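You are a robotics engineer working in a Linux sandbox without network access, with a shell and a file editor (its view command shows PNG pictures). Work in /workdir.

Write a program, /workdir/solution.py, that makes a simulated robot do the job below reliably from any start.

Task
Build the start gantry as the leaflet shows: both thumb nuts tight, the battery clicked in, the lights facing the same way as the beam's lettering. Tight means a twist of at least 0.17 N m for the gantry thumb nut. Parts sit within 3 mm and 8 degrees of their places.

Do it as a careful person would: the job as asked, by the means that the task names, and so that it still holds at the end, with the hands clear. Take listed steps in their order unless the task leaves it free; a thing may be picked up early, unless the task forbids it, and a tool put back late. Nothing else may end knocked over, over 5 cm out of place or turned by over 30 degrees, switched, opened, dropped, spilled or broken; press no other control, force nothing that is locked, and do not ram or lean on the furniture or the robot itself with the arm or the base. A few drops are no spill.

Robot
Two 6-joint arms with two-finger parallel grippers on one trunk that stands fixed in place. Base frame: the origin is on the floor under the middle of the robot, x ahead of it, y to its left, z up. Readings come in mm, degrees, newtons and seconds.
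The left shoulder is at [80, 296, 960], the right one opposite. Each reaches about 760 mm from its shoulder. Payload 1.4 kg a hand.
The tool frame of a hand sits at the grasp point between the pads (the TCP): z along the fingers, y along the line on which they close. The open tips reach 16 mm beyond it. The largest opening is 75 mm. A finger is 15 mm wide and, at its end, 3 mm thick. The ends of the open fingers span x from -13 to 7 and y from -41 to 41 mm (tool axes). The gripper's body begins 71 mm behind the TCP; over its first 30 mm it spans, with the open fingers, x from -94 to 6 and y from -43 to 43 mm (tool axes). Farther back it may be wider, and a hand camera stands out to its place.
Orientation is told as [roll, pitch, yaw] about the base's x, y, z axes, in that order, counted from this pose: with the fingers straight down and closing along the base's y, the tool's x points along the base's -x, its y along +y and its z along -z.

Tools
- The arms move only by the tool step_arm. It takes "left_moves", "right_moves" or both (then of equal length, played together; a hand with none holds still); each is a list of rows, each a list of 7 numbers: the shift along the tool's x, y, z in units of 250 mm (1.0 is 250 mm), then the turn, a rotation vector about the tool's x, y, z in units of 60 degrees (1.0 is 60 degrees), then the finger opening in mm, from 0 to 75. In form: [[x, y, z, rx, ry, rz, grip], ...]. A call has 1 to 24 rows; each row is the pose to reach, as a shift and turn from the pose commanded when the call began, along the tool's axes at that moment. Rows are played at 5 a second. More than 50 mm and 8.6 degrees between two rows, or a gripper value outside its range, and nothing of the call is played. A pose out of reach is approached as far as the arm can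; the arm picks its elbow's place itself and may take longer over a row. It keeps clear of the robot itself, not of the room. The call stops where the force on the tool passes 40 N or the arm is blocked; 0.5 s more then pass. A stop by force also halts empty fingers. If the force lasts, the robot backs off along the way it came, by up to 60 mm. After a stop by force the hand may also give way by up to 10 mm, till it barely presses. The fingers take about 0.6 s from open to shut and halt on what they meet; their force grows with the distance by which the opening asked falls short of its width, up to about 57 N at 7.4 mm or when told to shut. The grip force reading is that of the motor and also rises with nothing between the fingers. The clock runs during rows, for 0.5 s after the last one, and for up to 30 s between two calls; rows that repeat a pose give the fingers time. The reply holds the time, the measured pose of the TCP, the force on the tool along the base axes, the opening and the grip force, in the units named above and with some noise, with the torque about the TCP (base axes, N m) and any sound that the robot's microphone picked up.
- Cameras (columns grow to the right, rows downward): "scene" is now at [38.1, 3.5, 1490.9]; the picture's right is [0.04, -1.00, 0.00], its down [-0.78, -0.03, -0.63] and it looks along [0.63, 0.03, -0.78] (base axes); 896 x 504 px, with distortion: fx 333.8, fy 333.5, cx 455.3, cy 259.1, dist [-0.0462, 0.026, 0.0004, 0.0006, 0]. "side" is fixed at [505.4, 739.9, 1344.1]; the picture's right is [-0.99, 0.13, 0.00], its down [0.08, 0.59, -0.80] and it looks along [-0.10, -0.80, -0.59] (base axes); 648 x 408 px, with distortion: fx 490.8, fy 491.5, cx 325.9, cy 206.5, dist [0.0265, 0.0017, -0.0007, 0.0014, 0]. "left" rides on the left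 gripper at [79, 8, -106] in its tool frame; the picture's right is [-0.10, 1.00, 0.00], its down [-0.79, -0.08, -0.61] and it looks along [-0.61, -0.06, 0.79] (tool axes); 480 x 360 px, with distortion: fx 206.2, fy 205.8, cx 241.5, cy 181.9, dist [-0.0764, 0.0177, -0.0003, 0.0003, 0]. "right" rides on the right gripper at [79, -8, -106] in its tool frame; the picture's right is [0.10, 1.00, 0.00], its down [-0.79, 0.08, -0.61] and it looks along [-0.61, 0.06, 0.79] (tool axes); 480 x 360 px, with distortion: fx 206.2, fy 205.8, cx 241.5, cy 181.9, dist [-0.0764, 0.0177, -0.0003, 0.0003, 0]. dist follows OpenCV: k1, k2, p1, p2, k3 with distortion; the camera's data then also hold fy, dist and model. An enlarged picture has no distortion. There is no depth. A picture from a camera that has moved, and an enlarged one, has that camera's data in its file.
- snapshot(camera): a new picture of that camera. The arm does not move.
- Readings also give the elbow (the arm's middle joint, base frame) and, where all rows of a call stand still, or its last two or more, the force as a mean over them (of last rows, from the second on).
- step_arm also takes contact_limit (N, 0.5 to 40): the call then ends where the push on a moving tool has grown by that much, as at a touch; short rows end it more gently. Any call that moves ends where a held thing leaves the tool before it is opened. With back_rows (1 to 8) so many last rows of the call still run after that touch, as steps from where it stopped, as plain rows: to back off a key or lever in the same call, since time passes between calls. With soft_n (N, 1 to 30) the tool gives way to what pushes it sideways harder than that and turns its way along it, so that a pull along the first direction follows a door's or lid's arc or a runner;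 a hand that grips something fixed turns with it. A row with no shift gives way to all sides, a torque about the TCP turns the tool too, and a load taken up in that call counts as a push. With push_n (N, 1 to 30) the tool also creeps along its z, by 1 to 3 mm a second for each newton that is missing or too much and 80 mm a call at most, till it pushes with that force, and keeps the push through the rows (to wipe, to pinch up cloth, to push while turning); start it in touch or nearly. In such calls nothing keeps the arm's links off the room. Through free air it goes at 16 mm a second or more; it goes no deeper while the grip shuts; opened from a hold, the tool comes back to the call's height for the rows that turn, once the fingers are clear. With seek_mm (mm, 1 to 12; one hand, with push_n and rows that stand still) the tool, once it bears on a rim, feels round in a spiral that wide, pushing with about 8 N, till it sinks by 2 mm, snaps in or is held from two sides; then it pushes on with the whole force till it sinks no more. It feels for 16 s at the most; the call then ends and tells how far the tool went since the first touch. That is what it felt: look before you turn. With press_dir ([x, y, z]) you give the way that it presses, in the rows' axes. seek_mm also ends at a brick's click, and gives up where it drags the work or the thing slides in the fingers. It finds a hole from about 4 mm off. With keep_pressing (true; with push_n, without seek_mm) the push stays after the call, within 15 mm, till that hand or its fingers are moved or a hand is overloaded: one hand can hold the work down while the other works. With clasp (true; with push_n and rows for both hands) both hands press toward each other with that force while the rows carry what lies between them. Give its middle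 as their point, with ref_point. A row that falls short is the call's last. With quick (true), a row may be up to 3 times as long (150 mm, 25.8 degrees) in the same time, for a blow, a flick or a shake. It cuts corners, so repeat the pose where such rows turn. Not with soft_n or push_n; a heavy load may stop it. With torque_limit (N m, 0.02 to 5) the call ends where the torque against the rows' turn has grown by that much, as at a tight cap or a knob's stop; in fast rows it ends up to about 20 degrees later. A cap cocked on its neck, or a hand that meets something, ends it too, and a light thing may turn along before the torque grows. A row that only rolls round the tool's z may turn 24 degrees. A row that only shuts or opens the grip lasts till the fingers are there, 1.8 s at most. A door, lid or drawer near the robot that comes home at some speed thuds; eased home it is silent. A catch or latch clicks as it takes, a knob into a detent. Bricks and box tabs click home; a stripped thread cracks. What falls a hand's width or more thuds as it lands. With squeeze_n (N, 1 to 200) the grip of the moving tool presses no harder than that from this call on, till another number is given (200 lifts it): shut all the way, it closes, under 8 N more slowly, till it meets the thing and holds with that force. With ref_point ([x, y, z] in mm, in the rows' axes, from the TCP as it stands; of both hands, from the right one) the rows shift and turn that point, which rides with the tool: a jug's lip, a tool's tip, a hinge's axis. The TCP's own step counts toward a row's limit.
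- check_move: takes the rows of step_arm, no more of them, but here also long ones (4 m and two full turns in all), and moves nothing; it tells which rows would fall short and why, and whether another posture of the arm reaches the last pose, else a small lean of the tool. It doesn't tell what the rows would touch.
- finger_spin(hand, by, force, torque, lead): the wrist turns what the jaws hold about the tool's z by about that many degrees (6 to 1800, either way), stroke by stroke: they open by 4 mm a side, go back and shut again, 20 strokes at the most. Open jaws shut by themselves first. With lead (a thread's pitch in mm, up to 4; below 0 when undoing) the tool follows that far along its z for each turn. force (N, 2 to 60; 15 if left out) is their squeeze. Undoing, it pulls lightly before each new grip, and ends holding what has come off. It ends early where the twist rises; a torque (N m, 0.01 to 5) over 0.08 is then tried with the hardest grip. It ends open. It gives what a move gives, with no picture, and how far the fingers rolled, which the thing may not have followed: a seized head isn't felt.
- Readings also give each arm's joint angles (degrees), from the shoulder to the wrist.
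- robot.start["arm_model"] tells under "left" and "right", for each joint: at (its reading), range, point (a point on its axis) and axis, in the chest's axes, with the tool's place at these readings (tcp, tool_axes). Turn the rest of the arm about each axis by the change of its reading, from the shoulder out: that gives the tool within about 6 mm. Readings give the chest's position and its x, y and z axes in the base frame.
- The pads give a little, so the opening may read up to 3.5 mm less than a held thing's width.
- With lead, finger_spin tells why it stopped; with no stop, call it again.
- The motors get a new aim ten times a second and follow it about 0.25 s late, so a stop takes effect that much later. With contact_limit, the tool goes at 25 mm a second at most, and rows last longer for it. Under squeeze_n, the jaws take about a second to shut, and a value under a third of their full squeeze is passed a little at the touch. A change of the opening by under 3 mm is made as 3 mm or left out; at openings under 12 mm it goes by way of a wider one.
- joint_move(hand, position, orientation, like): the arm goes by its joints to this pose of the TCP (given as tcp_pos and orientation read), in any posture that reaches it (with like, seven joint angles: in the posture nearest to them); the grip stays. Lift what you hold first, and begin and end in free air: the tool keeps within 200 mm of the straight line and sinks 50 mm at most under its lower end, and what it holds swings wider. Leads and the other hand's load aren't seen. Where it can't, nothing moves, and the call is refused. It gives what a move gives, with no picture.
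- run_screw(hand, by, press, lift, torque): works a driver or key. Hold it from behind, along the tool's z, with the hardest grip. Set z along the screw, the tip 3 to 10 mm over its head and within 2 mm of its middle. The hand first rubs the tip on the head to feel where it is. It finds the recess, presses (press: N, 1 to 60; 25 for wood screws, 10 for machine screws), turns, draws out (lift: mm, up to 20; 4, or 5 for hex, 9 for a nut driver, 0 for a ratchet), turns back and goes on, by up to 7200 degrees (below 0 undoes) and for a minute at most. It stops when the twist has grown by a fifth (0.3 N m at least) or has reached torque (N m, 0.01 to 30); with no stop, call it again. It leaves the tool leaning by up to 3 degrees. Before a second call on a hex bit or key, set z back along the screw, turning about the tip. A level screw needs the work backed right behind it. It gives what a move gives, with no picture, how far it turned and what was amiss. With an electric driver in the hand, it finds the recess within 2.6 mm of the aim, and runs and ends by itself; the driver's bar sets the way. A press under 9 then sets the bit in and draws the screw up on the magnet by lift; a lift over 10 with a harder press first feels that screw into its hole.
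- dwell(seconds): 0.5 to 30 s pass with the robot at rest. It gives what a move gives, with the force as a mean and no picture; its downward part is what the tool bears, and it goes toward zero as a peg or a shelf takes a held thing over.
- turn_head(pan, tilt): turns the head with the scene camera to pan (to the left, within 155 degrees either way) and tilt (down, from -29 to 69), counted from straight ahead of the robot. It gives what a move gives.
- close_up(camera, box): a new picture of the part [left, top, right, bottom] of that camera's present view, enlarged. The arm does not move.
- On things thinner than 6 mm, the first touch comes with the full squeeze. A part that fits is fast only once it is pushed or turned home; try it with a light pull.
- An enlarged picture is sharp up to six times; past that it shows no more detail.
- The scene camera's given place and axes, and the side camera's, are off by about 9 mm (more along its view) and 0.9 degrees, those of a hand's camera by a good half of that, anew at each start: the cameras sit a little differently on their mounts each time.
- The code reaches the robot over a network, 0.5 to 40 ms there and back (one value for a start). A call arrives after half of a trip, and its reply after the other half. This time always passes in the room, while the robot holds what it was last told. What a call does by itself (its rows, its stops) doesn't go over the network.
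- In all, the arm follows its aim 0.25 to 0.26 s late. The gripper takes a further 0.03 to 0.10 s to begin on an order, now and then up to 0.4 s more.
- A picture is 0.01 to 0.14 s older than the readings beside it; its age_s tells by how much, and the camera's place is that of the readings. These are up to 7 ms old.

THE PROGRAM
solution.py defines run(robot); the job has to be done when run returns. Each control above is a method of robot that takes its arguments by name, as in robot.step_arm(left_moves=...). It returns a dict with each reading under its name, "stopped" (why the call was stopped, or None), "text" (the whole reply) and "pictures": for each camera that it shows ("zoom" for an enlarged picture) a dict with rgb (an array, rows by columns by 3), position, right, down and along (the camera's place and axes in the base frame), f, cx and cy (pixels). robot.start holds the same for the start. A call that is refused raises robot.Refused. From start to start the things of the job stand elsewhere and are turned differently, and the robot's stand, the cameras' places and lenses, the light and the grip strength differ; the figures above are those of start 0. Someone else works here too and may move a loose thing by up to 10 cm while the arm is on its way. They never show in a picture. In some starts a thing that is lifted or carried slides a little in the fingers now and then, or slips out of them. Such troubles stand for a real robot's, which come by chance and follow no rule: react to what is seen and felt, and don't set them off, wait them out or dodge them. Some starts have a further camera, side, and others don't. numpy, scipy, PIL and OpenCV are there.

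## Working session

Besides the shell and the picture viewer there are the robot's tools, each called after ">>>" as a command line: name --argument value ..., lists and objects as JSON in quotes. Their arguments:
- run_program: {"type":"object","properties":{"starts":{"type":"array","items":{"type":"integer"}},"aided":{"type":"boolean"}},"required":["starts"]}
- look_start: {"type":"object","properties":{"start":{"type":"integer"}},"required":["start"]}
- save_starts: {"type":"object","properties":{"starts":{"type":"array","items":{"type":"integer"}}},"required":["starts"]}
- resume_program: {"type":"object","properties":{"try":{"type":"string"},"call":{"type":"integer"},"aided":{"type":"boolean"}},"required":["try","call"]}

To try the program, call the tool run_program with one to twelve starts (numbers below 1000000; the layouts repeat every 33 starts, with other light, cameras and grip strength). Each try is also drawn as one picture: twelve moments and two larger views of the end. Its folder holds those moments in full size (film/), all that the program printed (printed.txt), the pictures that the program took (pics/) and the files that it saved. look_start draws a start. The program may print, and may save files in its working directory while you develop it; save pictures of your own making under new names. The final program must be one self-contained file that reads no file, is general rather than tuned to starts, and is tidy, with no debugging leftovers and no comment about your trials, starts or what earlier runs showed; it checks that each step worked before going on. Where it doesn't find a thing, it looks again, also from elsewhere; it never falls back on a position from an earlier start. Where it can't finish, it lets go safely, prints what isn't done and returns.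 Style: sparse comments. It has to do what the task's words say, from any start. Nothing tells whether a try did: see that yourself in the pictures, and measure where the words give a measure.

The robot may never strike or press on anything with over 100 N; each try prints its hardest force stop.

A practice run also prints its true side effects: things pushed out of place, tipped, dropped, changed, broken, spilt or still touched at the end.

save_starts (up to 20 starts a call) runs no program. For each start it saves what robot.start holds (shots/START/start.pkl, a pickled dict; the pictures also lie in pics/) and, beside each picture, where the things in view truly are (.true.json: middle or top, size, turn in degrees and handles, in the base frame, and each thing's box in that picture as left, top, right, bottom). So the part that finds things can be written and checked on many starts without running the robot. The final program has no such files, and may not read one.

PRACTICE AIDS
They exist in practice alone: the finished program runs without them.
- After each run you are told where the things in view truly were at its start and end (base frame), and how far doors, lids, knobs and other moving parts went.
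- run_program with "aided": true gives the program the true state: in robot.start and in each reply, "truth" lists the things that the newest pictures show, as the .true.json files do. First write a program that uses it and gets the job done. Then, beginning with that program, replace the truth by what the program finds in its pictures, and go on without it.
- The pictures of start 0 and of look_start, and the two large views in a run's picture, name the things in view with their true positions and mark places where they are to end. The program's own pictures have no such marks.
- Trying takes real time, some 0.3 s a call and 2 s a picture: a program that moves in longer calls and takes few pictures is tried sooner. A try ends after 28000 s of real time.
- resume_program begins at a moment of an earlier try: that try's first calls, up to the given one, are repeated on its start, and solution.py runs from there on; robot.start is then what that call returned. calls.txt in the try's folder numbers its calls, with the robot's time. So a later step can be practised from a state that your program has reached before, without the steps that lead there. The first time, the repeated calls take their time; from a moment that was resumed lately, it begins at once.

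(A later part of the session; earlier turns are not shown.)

```bash
cd /workdir; n=$(grep -n '^class Builder' solution.py | cut -d: -f1); sed -n "$n,\$p" solution.py | head -420
```

```text
class Builder(Hands):
    """Builds the gantry step by step."""

    def __init__(self, robot):
        super().__init__(robot)
        self.seats, self.placed, self.fast, self.done, self.site = all_seats(), {}, set(), set(), None
        self.ignorance, self.attempts, self.stuck = self.belief.copy(), collections.Counter(), collections.Counter()

    def persist(self, step, *args):
        """Repeats a step after mishaps and changes, till it works or they have been too many."""
        patience, shaken = 12.0, False
        while True:
            try:
                if shaken:
                    self.recover()
                return step(*args)
            except Exception as trouble:
                patience, shaken = patience - (0.7 if isinstance(trouble, Changed) else 2), True
                if patience < 0:
                    raise Trouble(trouble) from trouble
                print(f'Trying again: {trouble}.')

    def get_ready(self):
        for hand, arm in self.arms.items():
            self.park(hand) if self.eyes.known else arm.follow([PARKED[hand]])
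        self.belief.restore(self.ignorance)
        self.eyes.known.clear()
        self.eyes.face_table()
        self.eyes.find_table(self.eyes.overview())
        self.survey()
        if 'base' in self.missing():
            raise Trouble('the base was not found')
        for hand in SIDE:
            self.calibrate(hand)
        self.park(hand)
        view = self.eyes.picture(SCENE, self.eyes.corners('base'), 20)
        self.attempts['base'] += 1
        if not self.eyes.measure([view], 'base') or self.eyes.surprise > SURPRISING * 4 ** self.attempts['base']:
            raise Trouble('the cameras do not agree on the base')

    def free_seats(self, name):
        taken = [S[:3, 3] for other, S in self.placed.items() if other != name and other[:-1] == name[:-1]]
        return np.array([S for S in self.seats[name].poses if all(np.linalg.norm(S[:3, 3] - p) > 50 for p in taken)])

    def needs(self, name):
        """What a part's seat asks of the hand that brings it."""
        return dict(rise=self.seats[name].entry + 20, firm=name == 'battery')

    # ------------------------------------------------------------ a place to build on

    def sweep(self, site, height):
        """The poses that the base passes on its way to a site."""
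        start = self.pose('base')
        return [('base', raised(nudged(start, gap(site, start) * k), height)) for k in np.linspace(0, 1, 5)]

    def way(self):
        """The room that the base needs to get to its site; none if it is there."""
        there = np.linalg.norm(gap(self.site, self.pose('base')) * (1, 1, 1, 0, 0, ROD_X)) < 10
        return [] if there else self.sweep(self.site, CARRY_HEIGHTS[-1]) + [('base', self.site)]

    def choose_site(self):
        """Where the base should stand for the wrists to turn both nuts; the fewer things in the way, the better."""
        if self.pose('base')[1, 0] < 0:
            self.belief.relabel('base', HALF_TURN)
        start = self.pose('base')
        sites = np.array([start] + [tf((x, y, TABLE), rz(yaw * RAD)) for x in range(340, 451, 10)
                                    for y in range(-70, 71, 10) for yaw in range(75, 106, 5)])
        far = stretch(sites)
        cost = (np.maximum(far - 385, 0) / 11 + 50 * (far > 420) + abs(sites[:, 0, 0]) * 6
                + np.maximum(380 - sites[:, 0, 3], 0) / 20
                + np.linalg.norm(sites[:, :2, 3] - start[:2, 3], axis=1) / 100)
        cost += 25 * self.perched() * (abs(sites[:, 0, 3] - start[0, 3]) < 55)
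        cost[1:] += 2.5 + 100 * (self.elbow_room('base', sites[1:], []) < 8)
        for name, T in self.layout('base'):
            P = (apply(T, self.balls[name][:, :3]) - sites[1:, None, :3, 3]) @ sites[1:, :3, :3]
            spare = (block_distance(P, tf(), np.array([150, 35, 150])) - self.balls[name][:, 3]).min(1)
            price = 100 if name in SCENERY else 25 if self.stuck[name] > 1 else 2.5
            cost[1:] += price * (spare < 18) + 0.5 * np.exp(-spare.clip(0) / 40)
        return sites[cost.argmin()]

    def outlook(self, name):
        """The layout as it will be when this part's turn comes, and the poses that the part then has to reach."""
        poses, names = {'base': self.site}, list(self.seats)
        for earlier in names[:names.index(name)]:
            poses[earlier] = poses[self.seats[earlier].parent] @ self.seats[earlier].poses[-(earlier[-1] == '2')]
        goals = poses[self.seats[name].parent] @ self.seats[name].poses
        if name[-1] in '12':
            poses.pop(name[:-1] + '1', None)
        return list(poses.items()) + self.layout('base', *names[:names.index(name) + 1]), goals

    def holes(self, name):
        """Where a part with a peg may wait for another grasp: any way round, in its own or the flag's hole."""
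        places = {LIGHT_X.get(name.split()[0], FLAG_X), FLAG_X} if name.endswith(('light', 'flag')) else ()
        return [tf((x, 0, BEAM - PEG)) @ S for x in sorted(places) for S in spins(4)]

    def route_for(self, name, layout, goals, now=None, keep_off=(), without=(), start=None):
        layout, now = ([item for item in items or () if item[0] not in without] for items in (layout, now))

        def rests():
            yield from self.rests(name, layout + list(keep_off))
            if self.holes(name):
                yield goals[0] @ inv(self.seats[name].poses[0]) @ self.holes(name), [1.5] * len(self.holes(name))

        start = self.pose(name) if start is None else start
        return plan(self.worlds(layout), self.things[name], self.grasps[name], start, goals, self.needs(name), rests,
                    self.worlds(now) if now else None)

    def route_aside(self, name, keep_off, without=(), start=None):
        """A move that puts a part where it can be fetched when its turn comes."""
        (layout, goals), now = self.outlook(name), self.layout(name)
        return self.route_for(name, layout + now, goals, now, keep_off, without, start)

    def unblock(self, name, route, keep_off=(), gently=False):
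        """Moves what keeps a part from being fetched, or else shoves the part; `route` plans it without some others."""
        T = self.pose(name)
        near = [other for other in self.near([(name, T)], 130) if other != name]
        near = sorted(near, key=lambda other: not route([other])) if near and route(near) else []
        fence = [(name, tf(shift) @ T) for shift in lifted(ring(90, 10), 0)]
        for other in near:
            move = self.route_aside(other, fence + list(keep_off))
            if move:
                self.transfer(other, move)
                return True
        low = [other for other in near if self.eyes.corners(other)[:, 2].max() < TABLE + 32]
        return not gently and (any(self.shove(other, keep_off) for other in low)
                               or self.shove(name, keep_off, lambda end: route(start=end)))

    def face_beam(self):
        """Settles which way round the beam is to go: the way in which it and the parts on it are easier brought."""
        seat, efforts = all_seats()['beam'], []
        names = [name for name in self.loose() if name == 'beam' or self.seats[name].parent == 'beam']
        for S in seat.poses:
            self.seats['beam'] = seat._replace(poses=S[None])
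            moves = {name: self.route_for(name, *self.outlook(name)) or self.route_aside(name, self.way())
                     for name in names}
            efforts.append(sum(move.cost if move else 60 if name == 'beam' else 25 for name, move in moves.items()))
        self.seats['beam'] = seat._replace(poses=seat.poses[[np.argmin(efforts)]])

    def clear_site(self, way):
        """Moves the parts that lie in the base's way, or that could not be fetched once the gantry stands."""
        waiting = [name for name in self.seats if name in self.eyes.known]
        for again in range(4):
            for name in [name for name in waiting if name in self.eyes.known]:
                blocking = name in self.near(way, 12)
                later = None if blocking else self.route_for(name, *self.outlook(name))
                if later and later.cost < 12:
                    waiting.remove(name)
                    continue
                route = functools.partial(self.route_aside, name, way)
                move, gently = route(), not blocking and bool(way or name.startswith('tower'))
                if move and (not later or move.cost < later.cost + 2):
                    self.transfer(name, move)
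                elif later or (again and not self.unblock(name, route, way, gently)):
                    waiting.remove(name)

    def transfer(self, name, move):
        """Picks a part up, and takes it to the move's stop if there is one."""
        arm, height = self.arms[move.hand], 28 + (self.seats[name].entry if self.belief.parent[name] else 0)
        self.pick(name, move)
        self.placed.pop(name, None)
        self.fast.discard(name)
        arm.line(raised(arm.pose, height), speed=10)
        self.check_hold(move.hand, name)
        if self.eyes.misturned(name) is not None:
            raise Changed(f'the {name} faces another way')
        if move.stop is not None and on_beam(move.stop):
            hole = min(self.holes(name), key=lambda S: abs(self.pose('beam') @ S - move.stop).sum())
            self.insert(name, move.hand, hole)
        elif move.stop is not None:
            self.put_down(name, move.hand, move.stop)

    def carry_base(self):
        """Takes the base to the site, with a hand at the top of each rod."""
        start, rod = self.pose('base'), rod_thing()
        for height in CARRY_HEIGHTS:
            sweep = self.sweep(self.site, height)
            if all(self.elbow_room(name, T[None], sweep, False)[0] > 9 for name, T in self.layout('base', 'leaflet')):
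                break
        grasps, worlds = Grasps(rod), self.worlds(self.layout('base'))
        for hand in SIDE:
            self.park(hand)
        for hand, side in SIDE.items():
            twins = tf((ROD_X * side, 0, 0)) @ rod.twins
            cost = sum(grasps.table(worlds[hand], T @ twins, rise=height + 5) for T in (start, self.site))
            cost += grasps.costs + 3 * np.maximum((start @ twins[:, None] @ grasps.poses)[..., 1, 2] * side, 0)
            if np.isinf(cost.min()):
                raise Trouble(f'the {hand} hand finds no hold on the base')
            twin, grasp = np.unravel_index(cost.argmin(), cost.shape)
            self.approach(hand, 'base', twins[twin] @ grasps.poses[grasp], 22)
        for hand in SIDE:
            self.shut(hand, 'base', 6)
        start = self.pose('base')
        holds, weight = {hand: inv(start) @ arm.pose for hand, arm in self.arms.items()}, dict.fromkeys(SIDE, 4.0)

        def go(a, b, speed):
            n = math.ceil(max(np.linalg.norm(gap(b, a) * (1, 1, 1, 0, 0, 150)) / speed, 1))
            poses = np.array([nudged(a, gap(b, a) * (k + 1) / n) for k in range(n)])
            play({arm: arm.commands(arm.path(poses @ holds[hand]), weight[hand]) for hand, arm in self.arms.items()})
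            sag = {hand: (b @ holds[hand] - arm.pose)[2, 3] for hand, arm in self.arms.items()}
            if min(arm.width for arm in self.arms.values()) < 3:
                raise Trouble('the base has slipped')
            return sag

        try:
            here = start
            for k in range(4):
                sag = go(here, raised(start, height + k), 5)
                here = raised(start, height + k)
                if max(sag.values()) < 4:
                    break
                weight = {hand: np.clip(weight[hand] + sag[hand] / 3.5, 0, 10) for hand in SIDE}
            go(here, raised(self.site, height), 14)
            go(raised(self.site, height), raised(self.site, -3), 4)
        finally:
            self.set_base_down(holds)

    def set_base_down(self, holds):
        for force in (3, 5, 0):
            play({arm: ([arm.read + arm.strain(-force * EZ)] * 3, None) for arm in self.arms.values()})
        poses = [arm.pose @ inv(holds[hand]) for hand, arm in self.arms.items()]
        rods = [apply(T, (ROD_X * side, 0, ROD_TOP)) for T, side in zip(poses, SIDE.values())]
        along = rods[0] - rods[1]
        self.belief.put('base', None, tf(np.r_[np.mean(rods, axis=0)[:2], TABLE], rz(math.atan2(along[1], along[0]))),
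                        variance((3, 3, 0.3), (0.2, 0.2, 1.2)))
        for arm in self.arms.values():
            arm.fingers(22)
        for hand in SIDE:
            self.withdraw(hand)

    def perched(self):
        T = self.pose('base')
        return T[2, 3] > TABLE + 4 and T[2, 2] < math.cos(1.7 * RAD)

    def check_footing(self):
        """Looks from both sides whether the base stands flat; if not, another site has to be found."""
        self.belief.loosen('base', variance((0, 0, 5), (2, 2, 0)))
        for hand in SIDE:
            self.look(hand, 'base')
        if self.perched():
            self.site = None
            for name in self.near([('base', self.pose('base'))], 60) + ['rack'] * ('rack' in self.eyes.known):
                self.lose(name)
            raise Changed('the base has come down on something')
        flat = settled(self.things['base'], self.pose('base'))
        self.belief.observe(None, 'base', flat, np.linalg.inv(variance((1e3, 1e3, 0.3), (0.2, 0.2, 1e3))))

    def make_room(self):
        self.free_hands()
        self.search(self.seats)
        if self.site is None:
            self.site = self.choose_site()
            self.face_beam()
        if self.way():
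            self.clear_site(self.way())
            self.search(self.seats)
            left = self.near([('base', self.site)], 6)
            if left:
                self.eyes.doubted.update(left)
                self.stuck.update(left)
                self.site = None
                raise Changed('the place for the base is not clear')
            self.carry_base()
            self.check_footing()
        self.site = self.pose('base')
        self.clear_site([])

    def free_hands(self, but=None):
        for hand in SIDE:
            if self.held(hand) not in (None, but):
                self.put_down(self.held(hand), hand)

    # ------------------------------------------------------------ fitting the parts

    def at_home(self, name):
        """Whether a part is believed to be in its own seat, the right way round."""
        return (name in self.placed and self.belief.parent[name] == self.seats[name].parent
                and any(np.allclose(S[:2], self.placed[name][:2]) for S in self.seats[name].poses))

    def mount(self, name):
        """Fetches a part, by way of the table or a spare hole where it needs another grasp, and fits it."""
        seat = self.seats[name]
        for _ in range(8):
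            hand = self.holder(name)
            if hand:
                seats = self.free_seats(name)
                costs = self.fitness(hand, name, self.pose(seat.parent) @ seats, **self.needs(name))
                self.attempts[name] += 1
                if np.isfinite(costs.min()) and self.attempts[name] < 3:
                    return self.insert(name, hand, seats[costs.argmin()])
                self.attempts[name] = 0
                self.grasps[name].shun(inv(self.belief.local[name]), 0.3)
                self.put_down(name, hand)
            self.survey()
            if name not in self.eyes.known:
                self.search([name])
            if name not in self.eyes.known:
                raise Trouble(f'the {name} was not found')
            goals = self.pose(seat.parent) @ self.free_seats(name)
            route = functools.partial(self.route_for, name, self.layout(name), goals, None, ())
            move = route()
            if move is None:
                if self.unblock(name, route):
                    continue
                self.eyes.doubted.update(self.near([(name, self.pose(name))], 80))
                raise Trouble(f'no way was found to bring the {name} to its place')
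            if name != 'battery' or self.belief.parent[name] is None:
                self.transfer(name, move)
            elif self.press_again(name, move):
                return
        raise Trouble(f'the {name} was not brought into a fit grasp')

    def press_again(self, name, move):
        """Grips a part that seems to stand too high in its socket, and presses it. Returns whether it is home."""
        seat = self.seats[name]
        self.pick(name, move)
        self.arms[move.hand].clicked = False
        S = min(seat.poses, key=lambda S: abs(self.offset(name, S)[5]))
        if not (self.within(name, S, seat.entry + 2) and self.click_in(move.hand, name, S, [move.hand + ' camera'])):
            return False
        self.release(move.hand, name, seat.parent)
        self.belief.put(name, seat.parent, S, seat.play)
        self.placed[name] = S
        self.fast.add(name)
        return True

    def offset(self, name, S):
        """How a part lies against a seat, in the parent's axes."""
        return gap(inv(self.pose(self.seats[name].parent)) @ self.pose(name), S)

    def jostle(self):
        self.belief.loosen('base', variance((1, 1, 0.02), (0.02, 0.02, 0.4)))

    def tool(self, name, S, height):
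        """The pose of the tool that holds a part so high over its seat."""
        return raised(self.pose(self.seats[name].parent) @ S, height) @ inv(self.belief.local[name])

    def mouths(self, name, S):
        seat = self.seats[name]
        return apply(raised(self.pose(seat.parent) @ S, seat.entry), seat.tips)

    def watch(self, cameras, name, S):
        """Measures a part and its parent together, close up where they meet. Returns whether a camera saw both."""
        eyes, parent, both = self.eyes, self.seats[name].parent, False
        for camera in cameras:
            close = eyes.picture(camera, np.vstack([eyes.corners(name), self.mouths(name, S)]),
                                 6 + 2 * eyes.spread(camera, name))
            found = eyes.measure([eyes.picture(camera, eyes.corners(parent), 6), close], parent)
            if self.holder(name):
                if self.arms[self.holder(name)].width < 8:
                    raise Trouble(f'the {name} has slipped')
                self.belief.loosen(name, sliding(0.15, 0.2))
                both |= bool(eyes.pursue([close], name, sliding(3, 4)) and found)
            else:
                both |= bool(eyes.measure([close], name) and found)
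        return both

    def post_witness(self, hand, name, S):
        """Brings the other hand's camera to where it sees from the side what this hand's sees only in depth."""
        arm, other, seat = self.arms[hand], OTHER[hand], self.seats[name]
        mouths, tool = self.mouths(name, S), self.tool(name, S, seat.entry + 3)
        point, (q, low) = mouths.mean(0), arm.path([tool, self.tool(name, S, 0)])
        options = np.array(self.viewpoints(other, point, 240 + 0.4 * np.ptp(mouths[:, 1]), 25, (0.1, 0.7)))
        if len(options):
            options = options[World(self.eyes, other, [], low).clearance(options, self.arms[other].width) > 20]
        if not len(options):
            return [hand + ' camera', SCENE]
        eyes = (fk(other, options) @ tf(MOUNT))[:, :3, 3]
        merit = np.linalg.norm(np.cross(unit(eyes - point), unit(apply(tool, MOUNT) - point)), axis=1)
        merit -= np.linspace(0, 0.15, len(options))
        for shape, T in [(Balls(hand, q, arm.width), tf()), (self.eyes.shape(hand), tool)] + [
                (self.things[thing].shape, T) for thing, T in self.layout(seat.parent)]:
            for spot in point + np.outer((3, 12), EZ):
                merit -= 0.4 * shape.hides(apply(inv(T), eyes), apply(inv(T), spot))
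        self.travel(other, options[merit.argmax()])
        self.look(other, 'base')
        return [hand + ' camera', other + ' camera']

    def line_up(self, hand, name, S, cameras, aside):
        """Holds a part just over its mouth, so that the shoulder alone would lower it in."""
        arm, entry = self.arms[hand], self.seats[name].entry
        for k in range(4):
            below = entry - self.offset(name, S)[2]
            if k == 0 or below > 4:
                arm.line(*[raised(arm.pose, below + 7)] * int(below > 4), self.tool(name, S, entry + 7), speed=8)
            if not self.watch(cameras, name, S) and not self.watch([SCENE], name, S):
                raise Trouble(f'the {name} was not seen over its place')
            tip = self.belief.local[name][:3, 3]
            way = arm.arc(tip)
            if arm.settle(tf(3 * way + aside) @ self.tool(name, S, entry), tip, 0.3 + 0.05 * k, 1.3, 1.2,
                          0.25 if name == 'beam' else 1.2, way=way):
                break

    def within(self, name, S, height):
        """Whether a part is in line with its seat, and lower over it than that."""
        off = self.offset(name, S)
        return off[2] < height and np.linalg.norm(off[:2]) < 4

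    def enter(self, hand, name, S, cameras, leeway):
        """Lowers a part into its mouth, and rubs it about if it bears on the rim. Returns whether it is in."""
        arm, inside, tip = self.arms[hand], self.seats[name].inside, self.belief.local[name][:3, 3]
        arm.sink(12, tip)
        if self.offset(name, S)[2] > self.seats[name].entry + 1:
            arm.sink(12, tip)
        if not self.within(name, S, inside):
            arm.wiggle(tip, 1.5, 4)
        self.jostle()
        self.watch(cameras, name, S)
        entered = self.within(name, S, inside + leeway)
        self.feel(name, S, entered)
        return entered

    def feel(self, name, S, entered):
        """Mends the one thing that the hand's camera judges badly, a part's distance, by what the part has met."""
        seat, off = self.seats[name], self.offset(name, S)
        if len(seat.tips) == 1 and name != 'battery' and (entered or abs(off[2] - seat.entry) < 5):
            sight = np.r_[2 * unit(self.belief.local[name][:3, 3] - MOUNT) * (1, 0, 1), 0, 0, 0]
            self.belief.loosen(name, np.outer(sight, sight))
            felt = tf(S[:3, 3] + (seat.entry - 0.4) * EZ, turn(off[3:]) @ S[:3, :3])
            self.belief.observe(seat.parent, name, felt,
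                                np.linalg.inv(variance((0.5, 0.5, 1e3) if entered else (1e3, 1e3, 0.5), 1e3)))
```

>>> run_program --starts '[264,267,270,274,276,283,286,296,265,269,272,281]'

```text
start 264: the program ran to its end; ended at 1382 s after 1160 calls; force stops 0; side effects: none; picture: runs/043_start264/film.png
truly, at the start (base frame, mm): gantry base middle [612.0, 8.0, 820.0], turned 85.0 degrees; gantry beam middle [378.0, 90.0, 751.0], turned 92.0 degrees; truss tower middle [563.0, 257.0, 800.0], turned -83.0 degrees; truss tower middle [511.0, 310.0, 800.0], turned -111.0 degrees; red start light middle [457.0, 49.0, 760.0], turned -46.0 degrees; yellow start light middle [451.0, -163.0, 760.0], turned -83.0 degrees; green start light middle [507.0, -154.0, 760.0], turned -112.0 degrees; chequered flag middle [367.0, -207.0, 784.0], turned 73.0 degrees; gantry thumb nut middle [450.0, 309.0, 746.0], turned -62.0 degrees; gantry thumb nut middle [458.0, 193.0, 746.0], turned -8.0 degrees; block battery middle [730.0, 232.0, 749.0], turned -46.0 degrees
truly, at the end (base frame, mm): gantry base middle [386.0, 28.0, 820.0], turned 90.0 degrees; gantry beam middle [386.0, 28.0, 878.0], turned 89.0 degrees; truss tower middle [387.0, 153.0, 807.0], turned -90.0 degrees; truss tower middle [384.0, -97.0, 807.0], turned 180.0 degrees; red start light middle [387.0, -2.0, 891.0], turned 89.0 degrees; yellow start light middle [387.0, 28.0, 891.0], turned 89.0 degrees; green start light middle [388.0, 58.0, 891.0], turned 89.0 degrees; chequered flag middle [387.0, 114.0, 915.0], turned 89.0 degrees; gantry thumb nut middle [387.0, 153.0, 889.0], turned -97.0 degrees; gantry thumb nut middle [385.0, -97.0, 889.0], turned -5.0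 degrees; block battery middle [385.0, -45.0, 906.0], turned -91.0 degrees
truly, parts that move: pedal bin lid turns from 0 (shut) to 94 (open) degrees: -0 at the start, -0 to -0 on the way, -0 at the end
The nut 1 stood a twist of 0.39 N m.
The nut 2 stood a twist of 0.39 N m.
The battery clicked in.
The gantry is built.

start 267: the program ran to its end; ended at 1443 s after 1219 calls; force stops 0; side effects: none; picture: runs/043_start267/film.png
truly, at the start (base frame, mm): gantry base middle [616.0, 41.0, 820.0], turned 87.0 degrees; gantry beam middle [493.0, 15.0, 751.0], turned 81.0 degrees; truss tower middle [504.0, 228.0, 800.0], turned -63.0 degrees; truss tower middle [636.0, 341.0, 800.0], turned -119.0 degrees; red start light middle [357.0, -188.0, 760.0], turned 9.0 degrees; yellow start light middle [409.0, 73.0, 760.0], turned 163.0 degrees; green start light middle [348.0, -50.0, 760.0], turned -151.0 degrees; chequered flag middle [580.0, -165.0, 784.0], turned 86.0 degrees; gantry thumb nut middle [375.0, 138.0, 746.0], turned -32.0 degrees; gantry thumb nut middle [737.0, 370.0, 746.0], turned -128.0 degrees; block battery middle [437.0, 222.0, 749.0], turned 104.0 degrees
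truly, at the end (base frame, mm): gantry base middle [438.0, 15.0, 820.0], turned 84.0 degrees; gantry beam middle [438.0, 15.0, 878.0], turned 84.0 degrees; truss tower middle [451.0, 139.0, 807.0], turned -96.0 degrees; truss tower middle [425.0, -109.0, 807.0], turned -95.0 degrees; red start light middle [436.0, -15.0, 891.0], turned 86.0 degrees; yellow start light middle [439.0, 15.0, 891.0], turned 83.0 degrees; green start light middle [442.0, 45.0, 891.0], turned 82.0 degrees; chequered flag middle [447.0, 101.0, 915.0], turned 84.0 degrees; gantry thumb nut middle [451.0, 140.0, 889.0], turned 38.0 degrees; gantry thumb nut middle [425.0, -109.0, 889.0], turned 155.0 degrees; block battery middle [431.0, -56.0, 906.0], turned 84.0 degrees
truly, parts that move: pedal bin lid turns from 0 (shut) to 94 (open) degrees: -0 at the start, -0 to -0 on the way, -0 at the end
Trying again: the beam is no longer there.
The nut 1 stood a twist of 0.40 N m.
The nut 2 stood a twist of 0.40 N m.
The battery clicked in.
The gantry is built.

start 270: the program ran to its end; ended at 1488 s after 1335 calls; force stops 0; side effects: none; picture: runs/043_start270/film.png
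truly, at the start (base frame, mm): gantry base middle [518.0, -63.0, 820.0], turned -96.0 degrees; gantry beam middle [289.0, 94.0, 751.0], turned -82.0 degrees; truss tower middle [418.0, 193.0, 800.0], turned -61.0 degrees; truss tower middle [591.0, 363.0, 800.0], turned -74.0 degrees; red start light middle [431.0, -72.0, 760.0], turned 27.0 degrees; yellow start light middle [295.0, -133.0, 760.0], turned 60.0 degrees; green start light middle [499.0, -303.0, 760.0], turned 137.0 degrees; chequered flag middle [324.0, -220.0, 749.0], turned 118.0 degrees; gantry thumb nut middle [283.0, 334.0, 746.0], turned -65.0 degrees; gantry thumb nut middle [471.0, 345.0, 746.0], turned 171.0 degrees; block battery middle [504.0, 140.0, 749.0], turned 103.0 degrees; start gantry leaflet middle [665.0, 78.0, 883.0], turned -90.0 degrees
truly, at the end (base frame, mm): gantry base middle [353.0, 66.0, 820.0], turned -90.0 degrees; gantry beam middle [353.0, 66.0, 878.0], turned 89.0 degrees; truss tower middle [354.0, 191.0, 807.0], turned -1.0 degrees; truss tower middle [352.0, -59.0, 807.0], turned 180.0 degrees; red start light middle [354.0, 36.0, 891.0], turned 90.0 degrees; yellow start light middle [354.0, 66.0, 891.0], turned 92.0 degrees; green start light middle [354.0, 97.0, 891.0], turned 89.0 degrees; chequered flag middle [353.0, 153.0, 915.0], turned 89.0 degrees; gantry thumb nut middle [352.0, -59.0, 889.0], turned -113.0 degrees; gantry thumb nut middle [354.0, 191.0, 889.0], turned 156.0 degrees; block battery middle [352.0, -6.0, 906.0], turned 90.0 degrees
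truly, parts that move: pedal bin lid turns from 0 (shut) to 94 (open) degrees: -0 at the start, -0 to -0 on the way, -0 at the end
The nut 1 stood a twist of 0.39 N m.
The nut 2 stood a twist of 0.41 N m.
The battery clicked in.
The gantry is built.

start 274: the program ran to its end; ended at 1503 s after 1360 calls; force stops 0; side effects: none; picture: runs/043_start274/film.png
truly, at the start (base frame, mm): gantry base middle [463.0, 5.0, 820.0], turned -90.0 degrees; gantry beam middle [545.0, -112.0, 751.0], turned 94.0 degrees; truss tower middle [444.0, 283.0, 800.0], turned -122.0 degrees; truss tower middle [582.0, 373.0, 800.0], turned -93.0 degrees; red start light middle [578.0, -353.0, 760.0], turned 67.0 degrees; yellow start light middle [361.0, -164.0, 760.0], turned 43.0 degrees; green start light middle [345.0, -51.0, 760.0], turned -148.0 degrees; chequered flag middle [447.0, -192.0, 784.0], turned -6.0 degrees; gantry thumb nut middle [593.0, 111.0, 746.0], turned -173.0 degrees; gantry thumb nut middle [464.0, 366.0, 746.0], turned -139.0 degrees; block battery middle [358.0, 31.0, 749.0], turned 124.0 degrees; start gantry leaflet middle [704.0, 57.0, 883.0], turned -92.0 degrees
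truly, at the end (base frame, mm): gantry base middle [369.0, 42.0, 820.0], turned -90.0 degrees; gantry beam middle [369.0, 42.0, 878.0], turned 90.0 degrees; truss tower middle [368.0, 167.0, 807.0], turned -89.0 degrees; truss tower middle [369.0, -83.0, 807.0], turned -180.0 degrees; red start light middle [370.0, 12.0, 891.0], turned 90.0 degrees; yellow start light middle [370.0, 42.0, 891.0], turned 90.0 degrees; green start light middle [370.0, 72.0, 891.0], turned 89.0 degrees; chequered flag middle [369.0, 128.0, 915.0], turned 90.0 degrees; gantry thumb nut middle [369.0, 167.0, 889.0], turned 179.0 degrees; gantry thumb nut middle [369.0, -83.0, 889.0], turned -161.0 degrees; block battery middle [369.0, -30.0, 906.0], turned 90.0 degrees
truly, parts that move: pedal bin lid turns from 0 (shut) to 94 (open) degrees: -0 at the start, -0 to -0 on the way, -0 at the end
Trying again: stopped in row 7 (right hand): the held thing left the tool; the commanded pose is now the measured one.
Trying again: the beam does not lie as expected.
The nut 1 stood a twist of 0.43 N m.
The nut 2 stood a twist of 0.39 N m.
The battery clicked in.
Trying again: the red light does not lie as expected.
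The gantry is built.

start 276: the program ran to its end; ended at 1461 s after 1212 calls; force stops 0; side effects: none; picture: runs/043_start276/film.png
truly, at the start (base frame, mm): gantry base middle [492.0, 30.0, 820.0], turned -85.0 degrees; gantry beam middle [377.0, -29.0, 751.0], turned 90.0 degrees; truss tower middle [490.0, 246.0, 800.0], turned -105.0 degrees; truss tower middle [442.0, 217.0, 800.0], turned -64.0 degrees; red start light middle [433.0, -275.0, 760.0], turned 6.0 degrees; yellow start light middle [452.0, -451.0, 760.0], turned 2.0 degrees; green start light middle [512.0, -233.0, 760.0], turned -93.0 degrees; chequered flag middle [349.0, -281.0, 784.0], turned 163.0 degrees; gantry thumb nut middle [310.0, 351.0, 746.0], turned 122.0 degrees; gantry thumb nut middle [306.0, 163.0, 746.0], turned 65.0 degrees; block battery middle [586.0, 113.0, 749.0], turned -141.0 degrees
truly, at the end (base frame, mm): gantry base middle [398.0, 22.0, 820.0], turned -87.0 degrees; gantry beam middle [398.0, 22.0, 878.0], turned -87.0 degrees; truss tower middle [391.0, 147.0, 807.0], turned -87.0 degrees; truss tower middle [405.0, -102.0, 807.0], turned -87.0 degrees; red start light middle [395.0, 52.0, 891.0], turned -86.0 degrees; yellow start light middle [397.0, 22.0, 891.0], turned -87.0 degrees; green start light middle [398.0, -8.0, 891.0], turned -87.0 degrees; chequered flag middle [403.0, -64.0, 915.0], turned -86.0 degrees; gantry thumb nut middle [392.0, 147.0, 889.0], turned 36.0 degrees; gantry thumb nut middle [405.0, -102.0, 889.0], turned -16.0 degrees; block battery middle [395.0, 94.0, 906.0], turned -87.0 degrees
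truly, parts that move: pedal bin lid turns from 0 (shut) to 94 (open) degrees: -0 at the start, -0 to -0 on the way, -0 at the end
The nut 1 stood a twist of 0.41 N m.
The nut 2 stood a twist of 0.40 N m.
The battery clicked in.
The gantry is built.

start 283: the program ran to its end; ended at 1380 s after 1168 calls; force stops 0; side effects: none; picture: runs/043_start283/film.png
truly, at the start (base frame, mm): gantry base middle [482.0, 141.0, 820.0], turned -107.0 degrees; gantry beam middle [366.0, 124.0, 751.0], turned 87.0 degrees; truss tower middle [468.0, 332.0, 800.0], turned -88.0 degrees; truss tower middle [557.0, 374.0, 800.0], turned -57.0 degrees; red start light middle [376.0, -71.0, 760.0], turned -120.0 degrees; yellow start light middle [359.0, -202.0, 760.0], turned -48.0 degrees; green start light middle [298.0, 18.0, 760.0], turned -76.0 degrees; chequered flag middle [527.0, -127.0, 784.0], turned 0.0 degrees; gantry thumb nut middle [300.0, 74.0, 746.0], turned 63.0 degrees; gantry thumb nut middle [275.0, 438.0, 746.0], turned -129.0 degrees; block battery middle [379.0, 375.0, 749.0], turned -25.0 degrees; start gantry leaflet middle [651.0, 112.0, 883.0], turned -91.0 degrees
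truly, at the end (base frame, mm): gantry base middle [381.0, 77.0, 820.0], turned -102.0 degrees; gantry beam middle [380.0, 77.0, 878.0], turned 78.0 degrees; truss tower middle [355.0, -45.0, 807.0], turned -101.0 degrees; truss tower middle [406.0, 199.0, 807.0], turned -102.0 degrees; red start light middle [376.0, 47.0, 891.0], turned 78.0 degrees; yellow start light middle [381.0, 76.0, 891.0], turned 78.0 degrees; green start light middle [388.0, 105.0, 891.0], turned 78.0 degrees; chequered flag middle [397.0, 161.0, 915.0], turned 78.0 degrees; gantry thumb nut middle [355.0, -45.0, 889.0], turned 37.0 degrees; gantry thumb nut middle [407.0, 199.0, 889.0], turned 98.0 degrees; block battery middle [366.0, 6.0, 906.0], turned 78.0 degrees
truly, parts that move: pedal bin lid turns from 0 (shut) to 94 (open) degrees: -0 at the start, -0 to -0 on the way, -0 at the end
The nut 1 stood a twist of 0.39 N m.
The nut 2 stood a twist of 0.40 N m.
The battery clicked in.
The gantry is built.

start 286: the program ran to its end; ended at 1357 s after 1182 calls; force stops 0; side effects: none; picture: runs/043_start286/film.png
truly, at the start (base frame, mm): gantry base middle [495.0, 96.0, 820.0], turned -105.0 degrees; gantry beam middle [378.0, 86.0, 751.0], turned -94.0 degrees; truss tower middle [587.0, 318.0, 800.0], turned -114.0 degrees; truss tower middle [432.0, 355.0, 800.0], turned -116.0 degrees; red start light middle [544.0, -185.0, 760.0], turned 31.0 degrees; yellow start light middle [575.0, -290.0, 760.0], turned 133.0 degrees; green start light middle [297.0, -393.0, 760.0], turned -115.0 degrees; chequered flag middle [478.0, -109.0, 784.0], turned -77.0 degrees; gantry thumb nut middle [297.0, -84.0, 746.0], turned -30.0 degrees; gantry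 thumb nut middle [513.0, 419.0, 746.0], turned -118.0 degrees; block battery middle [309.0, 446.0, 749.0], turned 91.0 degrees
truly, at the end (base frame, mm): gantry base middle [392.0, 56.0, 820.0], turned -93.0 degrees; gantry beam middle [392.0, 56.0, 878.0], turned -93.0 degrees; truss tower middle [399.0, 181.0, 807.0], turned -93.0 degrees; truss tower middle [385.0, -68.0, 807.0], turned 177.0 degrees; red start light middle [392.0, 87.0, 891.0], turned -94.0 degrees; yellow start light middle [390.0, 56.0, 891.0], turned -92.0 degrees; green start light middle [388.0, 26.0, 891.0], turned -93.0 degrees; chequered flag middle [387.0, -30.0, 915.0], turned -92.0 degrees; gantry thumb nut middle [400.0, 181.0, 889.0], turned 15.0 degrees; gantry thumb nut middle [385.0, -68.0, 889.0], turned -158.0 degrees; block battery middle [396.0, 128.0, 906.0], turned 86.0 degrees
truly, parts that move: pedal bin lid turns from 0 (shut) to 94 (open) degrees: -0 at the start, -0 to -0 on the way, -0 at the end
The nut 1 stood a twist of 0.39 N m.
The nut 2 stood a twist of 0.39 N m.
Trying again: the battery does not lie as expected.
Trying again: the battery does not lie as expected.
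The battery clicked in.
The gantry is built.

start 296: the program ran to its end; ended at 1372 s after 1151 calls; force stops 0; side effects: none; picture: runs/043_start296/film.png
truly, at the start (base frame, mm): gantry base middle [524.0, 148.0, 820.0], turned 73.0 degrees; gantry beam middle [399.0, 204.0, 751.0], turned -95.0 degrees; truss tower middle [656.0, 353.0, 800.0], turned -62.0 degrees; truss tower middle [505.0, 410.0, 800.0], turned -97.0 degrees; red start light middle [606.0, -265.0, 760.0], turned 143.0 degrees; yellow start light middle [539.0, -112.0, 760.0], turned 106.0 degrees; green start light middle [364.0, -10.0, 760.0], turned -154.0 degrees; chequered flag middle [356.0, -90.0, 784.0], turned 92.0 degrees; gantry thumb nut middle [359.0, 504.0, 746.0], turned 123.0 degrees; gantry thumb nut middle [338.0, 233.0, 746.0], turned -27.0 degrees; block battery middle [493.0, 340.0, 749.0], turned -77.0 degrees
truly, at the end (base frame, mm): gantry base middle [378.0, 23.0, 820.0], turned 89.0 degrees; gantry beam middle [378.0, 23.0, 878.0], turned -91.0 degrees; truss tower middle [381.0, 149.0, 807.0], turned -91.0 degrees; truss tower middle [375.0, -101.0, 807.0], turned 179.0 degrees; red start light middle [377.0, 54.0, 891.0], turned -91.0 degrees; yellow start light middle [377.0, 24.0, 891.0], turned -90.0 degrees; green start light middle [376.0, -6.0, 891.0], turned -92.0 degrees; chequered flag middle [376.0, -63.0, 915.0], turned -92.0 degrees; gantry thumb nut middle [376.0, -102.0, 889.0], turned -43.0 degrees; gantry thumb nut middle [381.0, 148.0, 889.0], turned -97.0 degrees; block battery middle [380.0, 95.0, 906.0], turned -91.0 degrees
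truly, parts that move: pedal bin lid turns from 0 (shut) to 94 (open) degrees: -0 at the start, -0 to -0 on the way, -0 at the end
The nut 1 stood a twist of 0.39 N m.
The nut 2 stood a twist of 0.39 N m.
The battery clicked in.
The gantry is built.

start 265: the program ran to its end; ended at 1316 s after 1139 calls; force stops 0; side effects: none; picture: runs/043_start265/film.png
truly, at the start (base frame, mm): gantry base middle [579.0, 66.0, 820.0], turned 80.0 degrees; gantry beam middle [400.0, 202.0, 751.0], turned 91.0 degrees; truss tower middle [580.0, 254.0, 800.0], turned -93.0 degrees; truss tower middle [632.0, 346.0, 800.0], turned -93.0 degrees; red start light middle [464.0, -63.0, 760.0], turned -78.0 degrees; yellow start light middle [472.0, -272.0, 760.0], turned -106.0 degrees; green start light middle [464.0, 30.0, 760.0], turned 17.0 degrees; chequered flag middle [528.0, -158.0, 784.0], turned -116.0 degrees; gantry thumb nut middle [460.0, 112.0, 746.0], turned 41.0 degrees; gantry thumb nut middle [532.0, 319.0, 746.0], turned -136.0 degrees; block battery middle [403.0, 392.0, 749.0], turned 84.0 degrees
truly, at the end (base frame, mm): gantry base middle [393.0, 36.0, 820.0], turned 92.0 degrees; gantry beam middle [393.0, 36.0, 878.0], turned -88.0 degrees; truss tower middle [389.0, 161.0, 807.0], turned -88.0 degrees; truss tower middle [397.0, -88.0, 807.0], turned -178.0 degrees; red start light middle [390.0, 66.0, 891.0], turned -88.0 degrees; yellow start light middle [391.0, 36.0, 891.0], turned -88.0 degrees; green start light middle [392.0, 7.0, 891.0], turned -88.0 degrees; chequered flag middle [395.0, -50.0, 915.0], turned -88.0 degrees; gantry thumb nut middle [397.0, -89.0, 889.0], turned 22.0 degrees; gantry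 thumb nut middle [389.0, 161.0, 889.0], turned -150.0 degrees; block battery middle [391.0, 108.0, 906.0], turned -88.0 degrees
truly, parts that move: pedal bin lid turns from 0 (shut) to 94 (open) degrees: -0 at the start, -0 to -0 on the way, -0 at the end
The nut 1 stood a twist of 0.42 N m.
The nut 2 stood a twist of 0.40 N m.
The battery clicked in.
The gantry is built.

start 269: the program ran to its end; ended at 1390 s after 1209 calls; force stops 0; side effects: none; picture: runs/043_start269/film.png
truly, at the start (base frame, mm): gantry base middle [537.0, 24.0, 820.0], turned -78.0 degrees; gantry beam middle [392.0, 213.0, 751.0], turned -94.0 degrees; truss tower middle [507.0, 268.0, 800.0], turned -77.0 degrees; truss tower middle [456.0, 373.0, 800.0], turned -105.0 degrees; red start light middle [337.0, -215.0, 760.0], turned -58.0 degrees; yellow start light middle [424.0, -48.0, 760.0], turned 86.0 degrees; green start light middle [507.0, -284.0, 760.0], turned 12.0 degrees; chequered flag middle [481.0, -356.0, 784.0], turned 38.0 degrees; gantry thumb nut middle [475.0, 221.0, 746.0], turned 61.0 degrees; gantry thumb nut middle [449.0, 463.0, 746.0], turned -157.0 degrees; block battery middle [338.0, 451.0, 749.0], turned -99.0 degrees; start gantry leaflet middle [707.0, 100.0, 883.0], turned -92.0 degrees
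truly, at the end (base frame, mm): gantry base middle [396.0, 18.0, 820.0], turned -95.0 degrees; gantry beam middle [396.0, 18.0, 878.0], turned 85.0 degrees; truss tower middle [407.0, 142.0, 807.0], turned -95.0 degrees; truss tower middle [385.0, -106.0, 807.0], turned 85.0 degrees; red start light middle [394.0, -12.0, 891.0], turned 84.0 degrees; yellow start light middle [397.0, 18.0, 891.0], turned 86.0 degrees; green start light middle [400.0, 48.0, 891.0], turned 84.0 degrees; chequered flag middle [404.0, 103.0, 915.0], turned 83.0 degrees; gantry thumb nut middle [408.0, 142.0, 889.0], turned 47.0 degrees; gantry thumb nut middle [385.0, -106.0, 889.0], turned 160.0 degrees; block battery middle [390.0, -54.0, 906.0], turned 85.0 degrees
truly, parts that move: pedal bin lid turns from 0 (shut) to 94 (open) degrees: -0 at the start, -0 to -0 on the way, -0 at the end
The nut 1 stood a twist of 0.40 N m.
The nut 2 stood a twist of 0.40 N m.
Trying again: stopped in row 8 (left hand): the held thing left the tool; the commanded pose is now the measured one.
The battery clicked in.
The gantry is built.

start 272: the program ran to its end; ended at 1297 s after 1106 calls; force stops 0; side effects: none; picture: runs/043_start272/film.png
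truly, at the start (base frame, mm): gantry base middle [460.0, -30.0, 820.0], turned -90.0 degrees; gantry beam middle [309.0, -153.0, 751.0], turned -99.0 degrees; truss tower middle [398.0, 169.0, 800.0], turned -82.0 degrees; truss tower middle [537.0, 208.0, 800.0], turned -99.0 degrees; red start light middle [375.0, -246.0, 760.0], turned 102.0 degrees; yellow start light middle [453.0, -230.0, 760.0], turned 101.0 degrees; green start light middle [559.0, 30.0, 760.0], turned -1.0 degrees; chequered flag middle [502.0, -404.0, 784.0], turned -116.0 degrees; gantry thumb nut middle [485.0, 209.0, 746.0], turned -150.0 degrees; gantry thumb nut middle [329.0, 43.0, 746.0], turned 65.0 degrees; block battery middle [537.0, -126.0, 749.0], turned 99.0 degrees; pedal bin lid middle [529.0, 618.0, 573.0], turned to -0.0 degrees (shut 0.0, open 94.0)
truly, at the end (base frame, mm): gantry base middle [404.0, -14.0, 820.0], turned -89.0 degrees; gantry beam middle [404.0, -14.0, 878.0], turned -89.0 degrees; truss tower middle [406.0, -139.0, 807.0], turned -89.0 degrees; truss tower middle [402.0, 111.0, 807.0], turned -89.0 degrees; red start light middle [402.0, 16.0, 891.0], turned -89.0 degrees; yellow start light middle [402.0, -14.0, 891.0], turned -89.0 degrees; green start light middle [403.0, -44.0, 891.0], turned -89.0 degrees; chequered flag middle [405.0, -100.0, 915.0], turned -89.0 degrees; gantry thumb nut middle [402.0, 111.0, 889.0], turned -157.0 degrees; gantry thumb nut middle [406.0, -139.0, 889.0], turned -44.0 degrees; block battery middle [403.0, 58.0, 906.0], turned 92.0 degrees
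truly, parts that move: pedal bin lid turns from 0 (shut) to 94 (open) degrees: -0 at the start, -0 to -0 on the way, -0 at the end
The nut 1 stood a twist of 0.42 N m.
The nut 2 stood a twist of 0.40 N m.
The battery clicked in.
The gantry is built.

start 281: the program ran to its end; ended at 1310 s after 1112 calls; force stops 0; side effects: none; picture: runs/043_start281/film.png
truly, at the start (base frame, mm): gantry base middle [460.0, 7.0, 820.0], turned -93.0 degrees; gantry beam middle [298.0, -136.0, 751.0], turned 91.0 degrees; truss tower middle [436.0, 299.0, 800.0], turned -64.0 degrees; truss tower middle [596.0, 328.0, 800.0], turned -89.0 degrees; red start light middle [546.0, -274.0, 760.0], turned 125.0 degrees; yellow start light middle [361.0, -64.0, 760.0], turned -35.0 degrees; green start light middle [470.0, -264.0, 760.0], turned 85.0 degrees; chequered flag middle [465.0, -187.0, 784.0], turned 1.0 degrees; gantry thumb nut middle [546.0, 43.0, 746.0], turned 115.0 degrees; gantry thumb nut middle [245.0, 194.0, 746.0], turned 104.0 degrees; block battery middle [357.0, 169.0, 749.0], turned 66.0 degrees; start gantry leaflet middle [665.0, 59.0, 883.0], turned -90.0 degrees
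truly, at the end (base frame, mm): gantry base middle [421.0, -2.0, 820.0], turned -97.0 degrees; gantry beam middle [420.0, -2.0, 878.0], turned -97.0 degrees; truss tower middle [435.0, 121.0, 807.0], turned -97.0 degrees; truss tower middle [405.0, -126.0, 807.0], turned -96.0 degrees; red start light middle [422.0, 28.0, 891.0], turned -97.0 degrees; yellow start light middle [419.0, -2.0, 891.0], turned -97.0 degrees; green start light middle [415.0, -32.0, 891.0], turned -97.0 degrees; chequered flag middle [409.0, -88.0, 915.0], turned -98.0 degrees; gantry thumb nut middle [436.0, 122.0, 889.0], turned 163.0 degrees; gantry thumb nut middle [406.0, -127.0, 889.0], turned -19.0 degrees; block battery middle [429.0, 69.0, 906.0], turned 84.0 degrees
truly, parts that move: pedal bin lid turns from 0 (shut) to 94 (open) degrees: -0 at the start, -0 to -0 on the way, -0 at the end
The nut 1 stood a twist of 0.43 N m.
The nut 2 stood a twist of 0.39 N m.
The battery clicked in.
The gantry is built.
```

```bash
cd /workdir; for s in 264 267 270 274 276 283 286 296 265 269 272 281; do d=runs/043_start$s; echo "## $s: $(grep -ioE 'thud[a-z]*|crack[a-z]*|left the tool|blocked|knock[a-z]*|clatter[a-z]*' $d/calls.txt | sort | uniq -c | tr '\n' ' ')"; done; ls runs/043_start274 | head; head -5 runs/043_start274/calls.txt | cut -c1-250; grep -n "left the tool" runs/043_start274/calls.txt runs/043_start269/calls.txt | cut -c1-300; cat t71.py | head -30
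```

```text
## 264: 
## 267: 
## 270: 
## 274: 
## 276: 
## 283: 
## 286: 
## 296: 
## 265: 
## 269: 
## 272: 
## 281: 
calls.txt
film
film.png
pics
printed.txt
solution.py
1 4.5 s step_arm
2 6.5 s step_arm
3 7.7 s turn_head
4 7.7 s snapshot
5 7.7 s close_up
import re,glob,sys,collections,numpy as np
S=collections.defaultdict(list)
for f in glob.glob(f'runs/{sys.argv[1]}_start*/log.txt'):
    for l in open(f):
        m=re.match(r'\s+f(\d+) \d+ t\d+ (\w+) (.+?) b([\d.]+) c(-?[\d.]+) L(\d+).*?(id)?$',l.rstrip())
        if m and not m[7]: S[(m[3].rstrip(' 12').split()[-1],m[2]=='scene')].append((float(m[4]),float(m[5]),f[5:-8],m[1]))
for k,v in sorted(S.items()):
    b=np.array([x[0] for x in v]);c=np.array([x[1] for x in v]);least={'base':.66,'nut':.48,'battery':.48}.get(k[0],.54)
    print(k,len(v),'below',(b<least).sum(),'b',np.percentile(b,[1,5,25,50]).round(2),'c',np.percentile(c,[1,5,25,50]).round(2))
    if len(sys.argv)>2 and k[0] in sys.argv[2:]: print('   ',[(x[2][-3:],x[3],x[0]) for x in v if x[0]<least])
```

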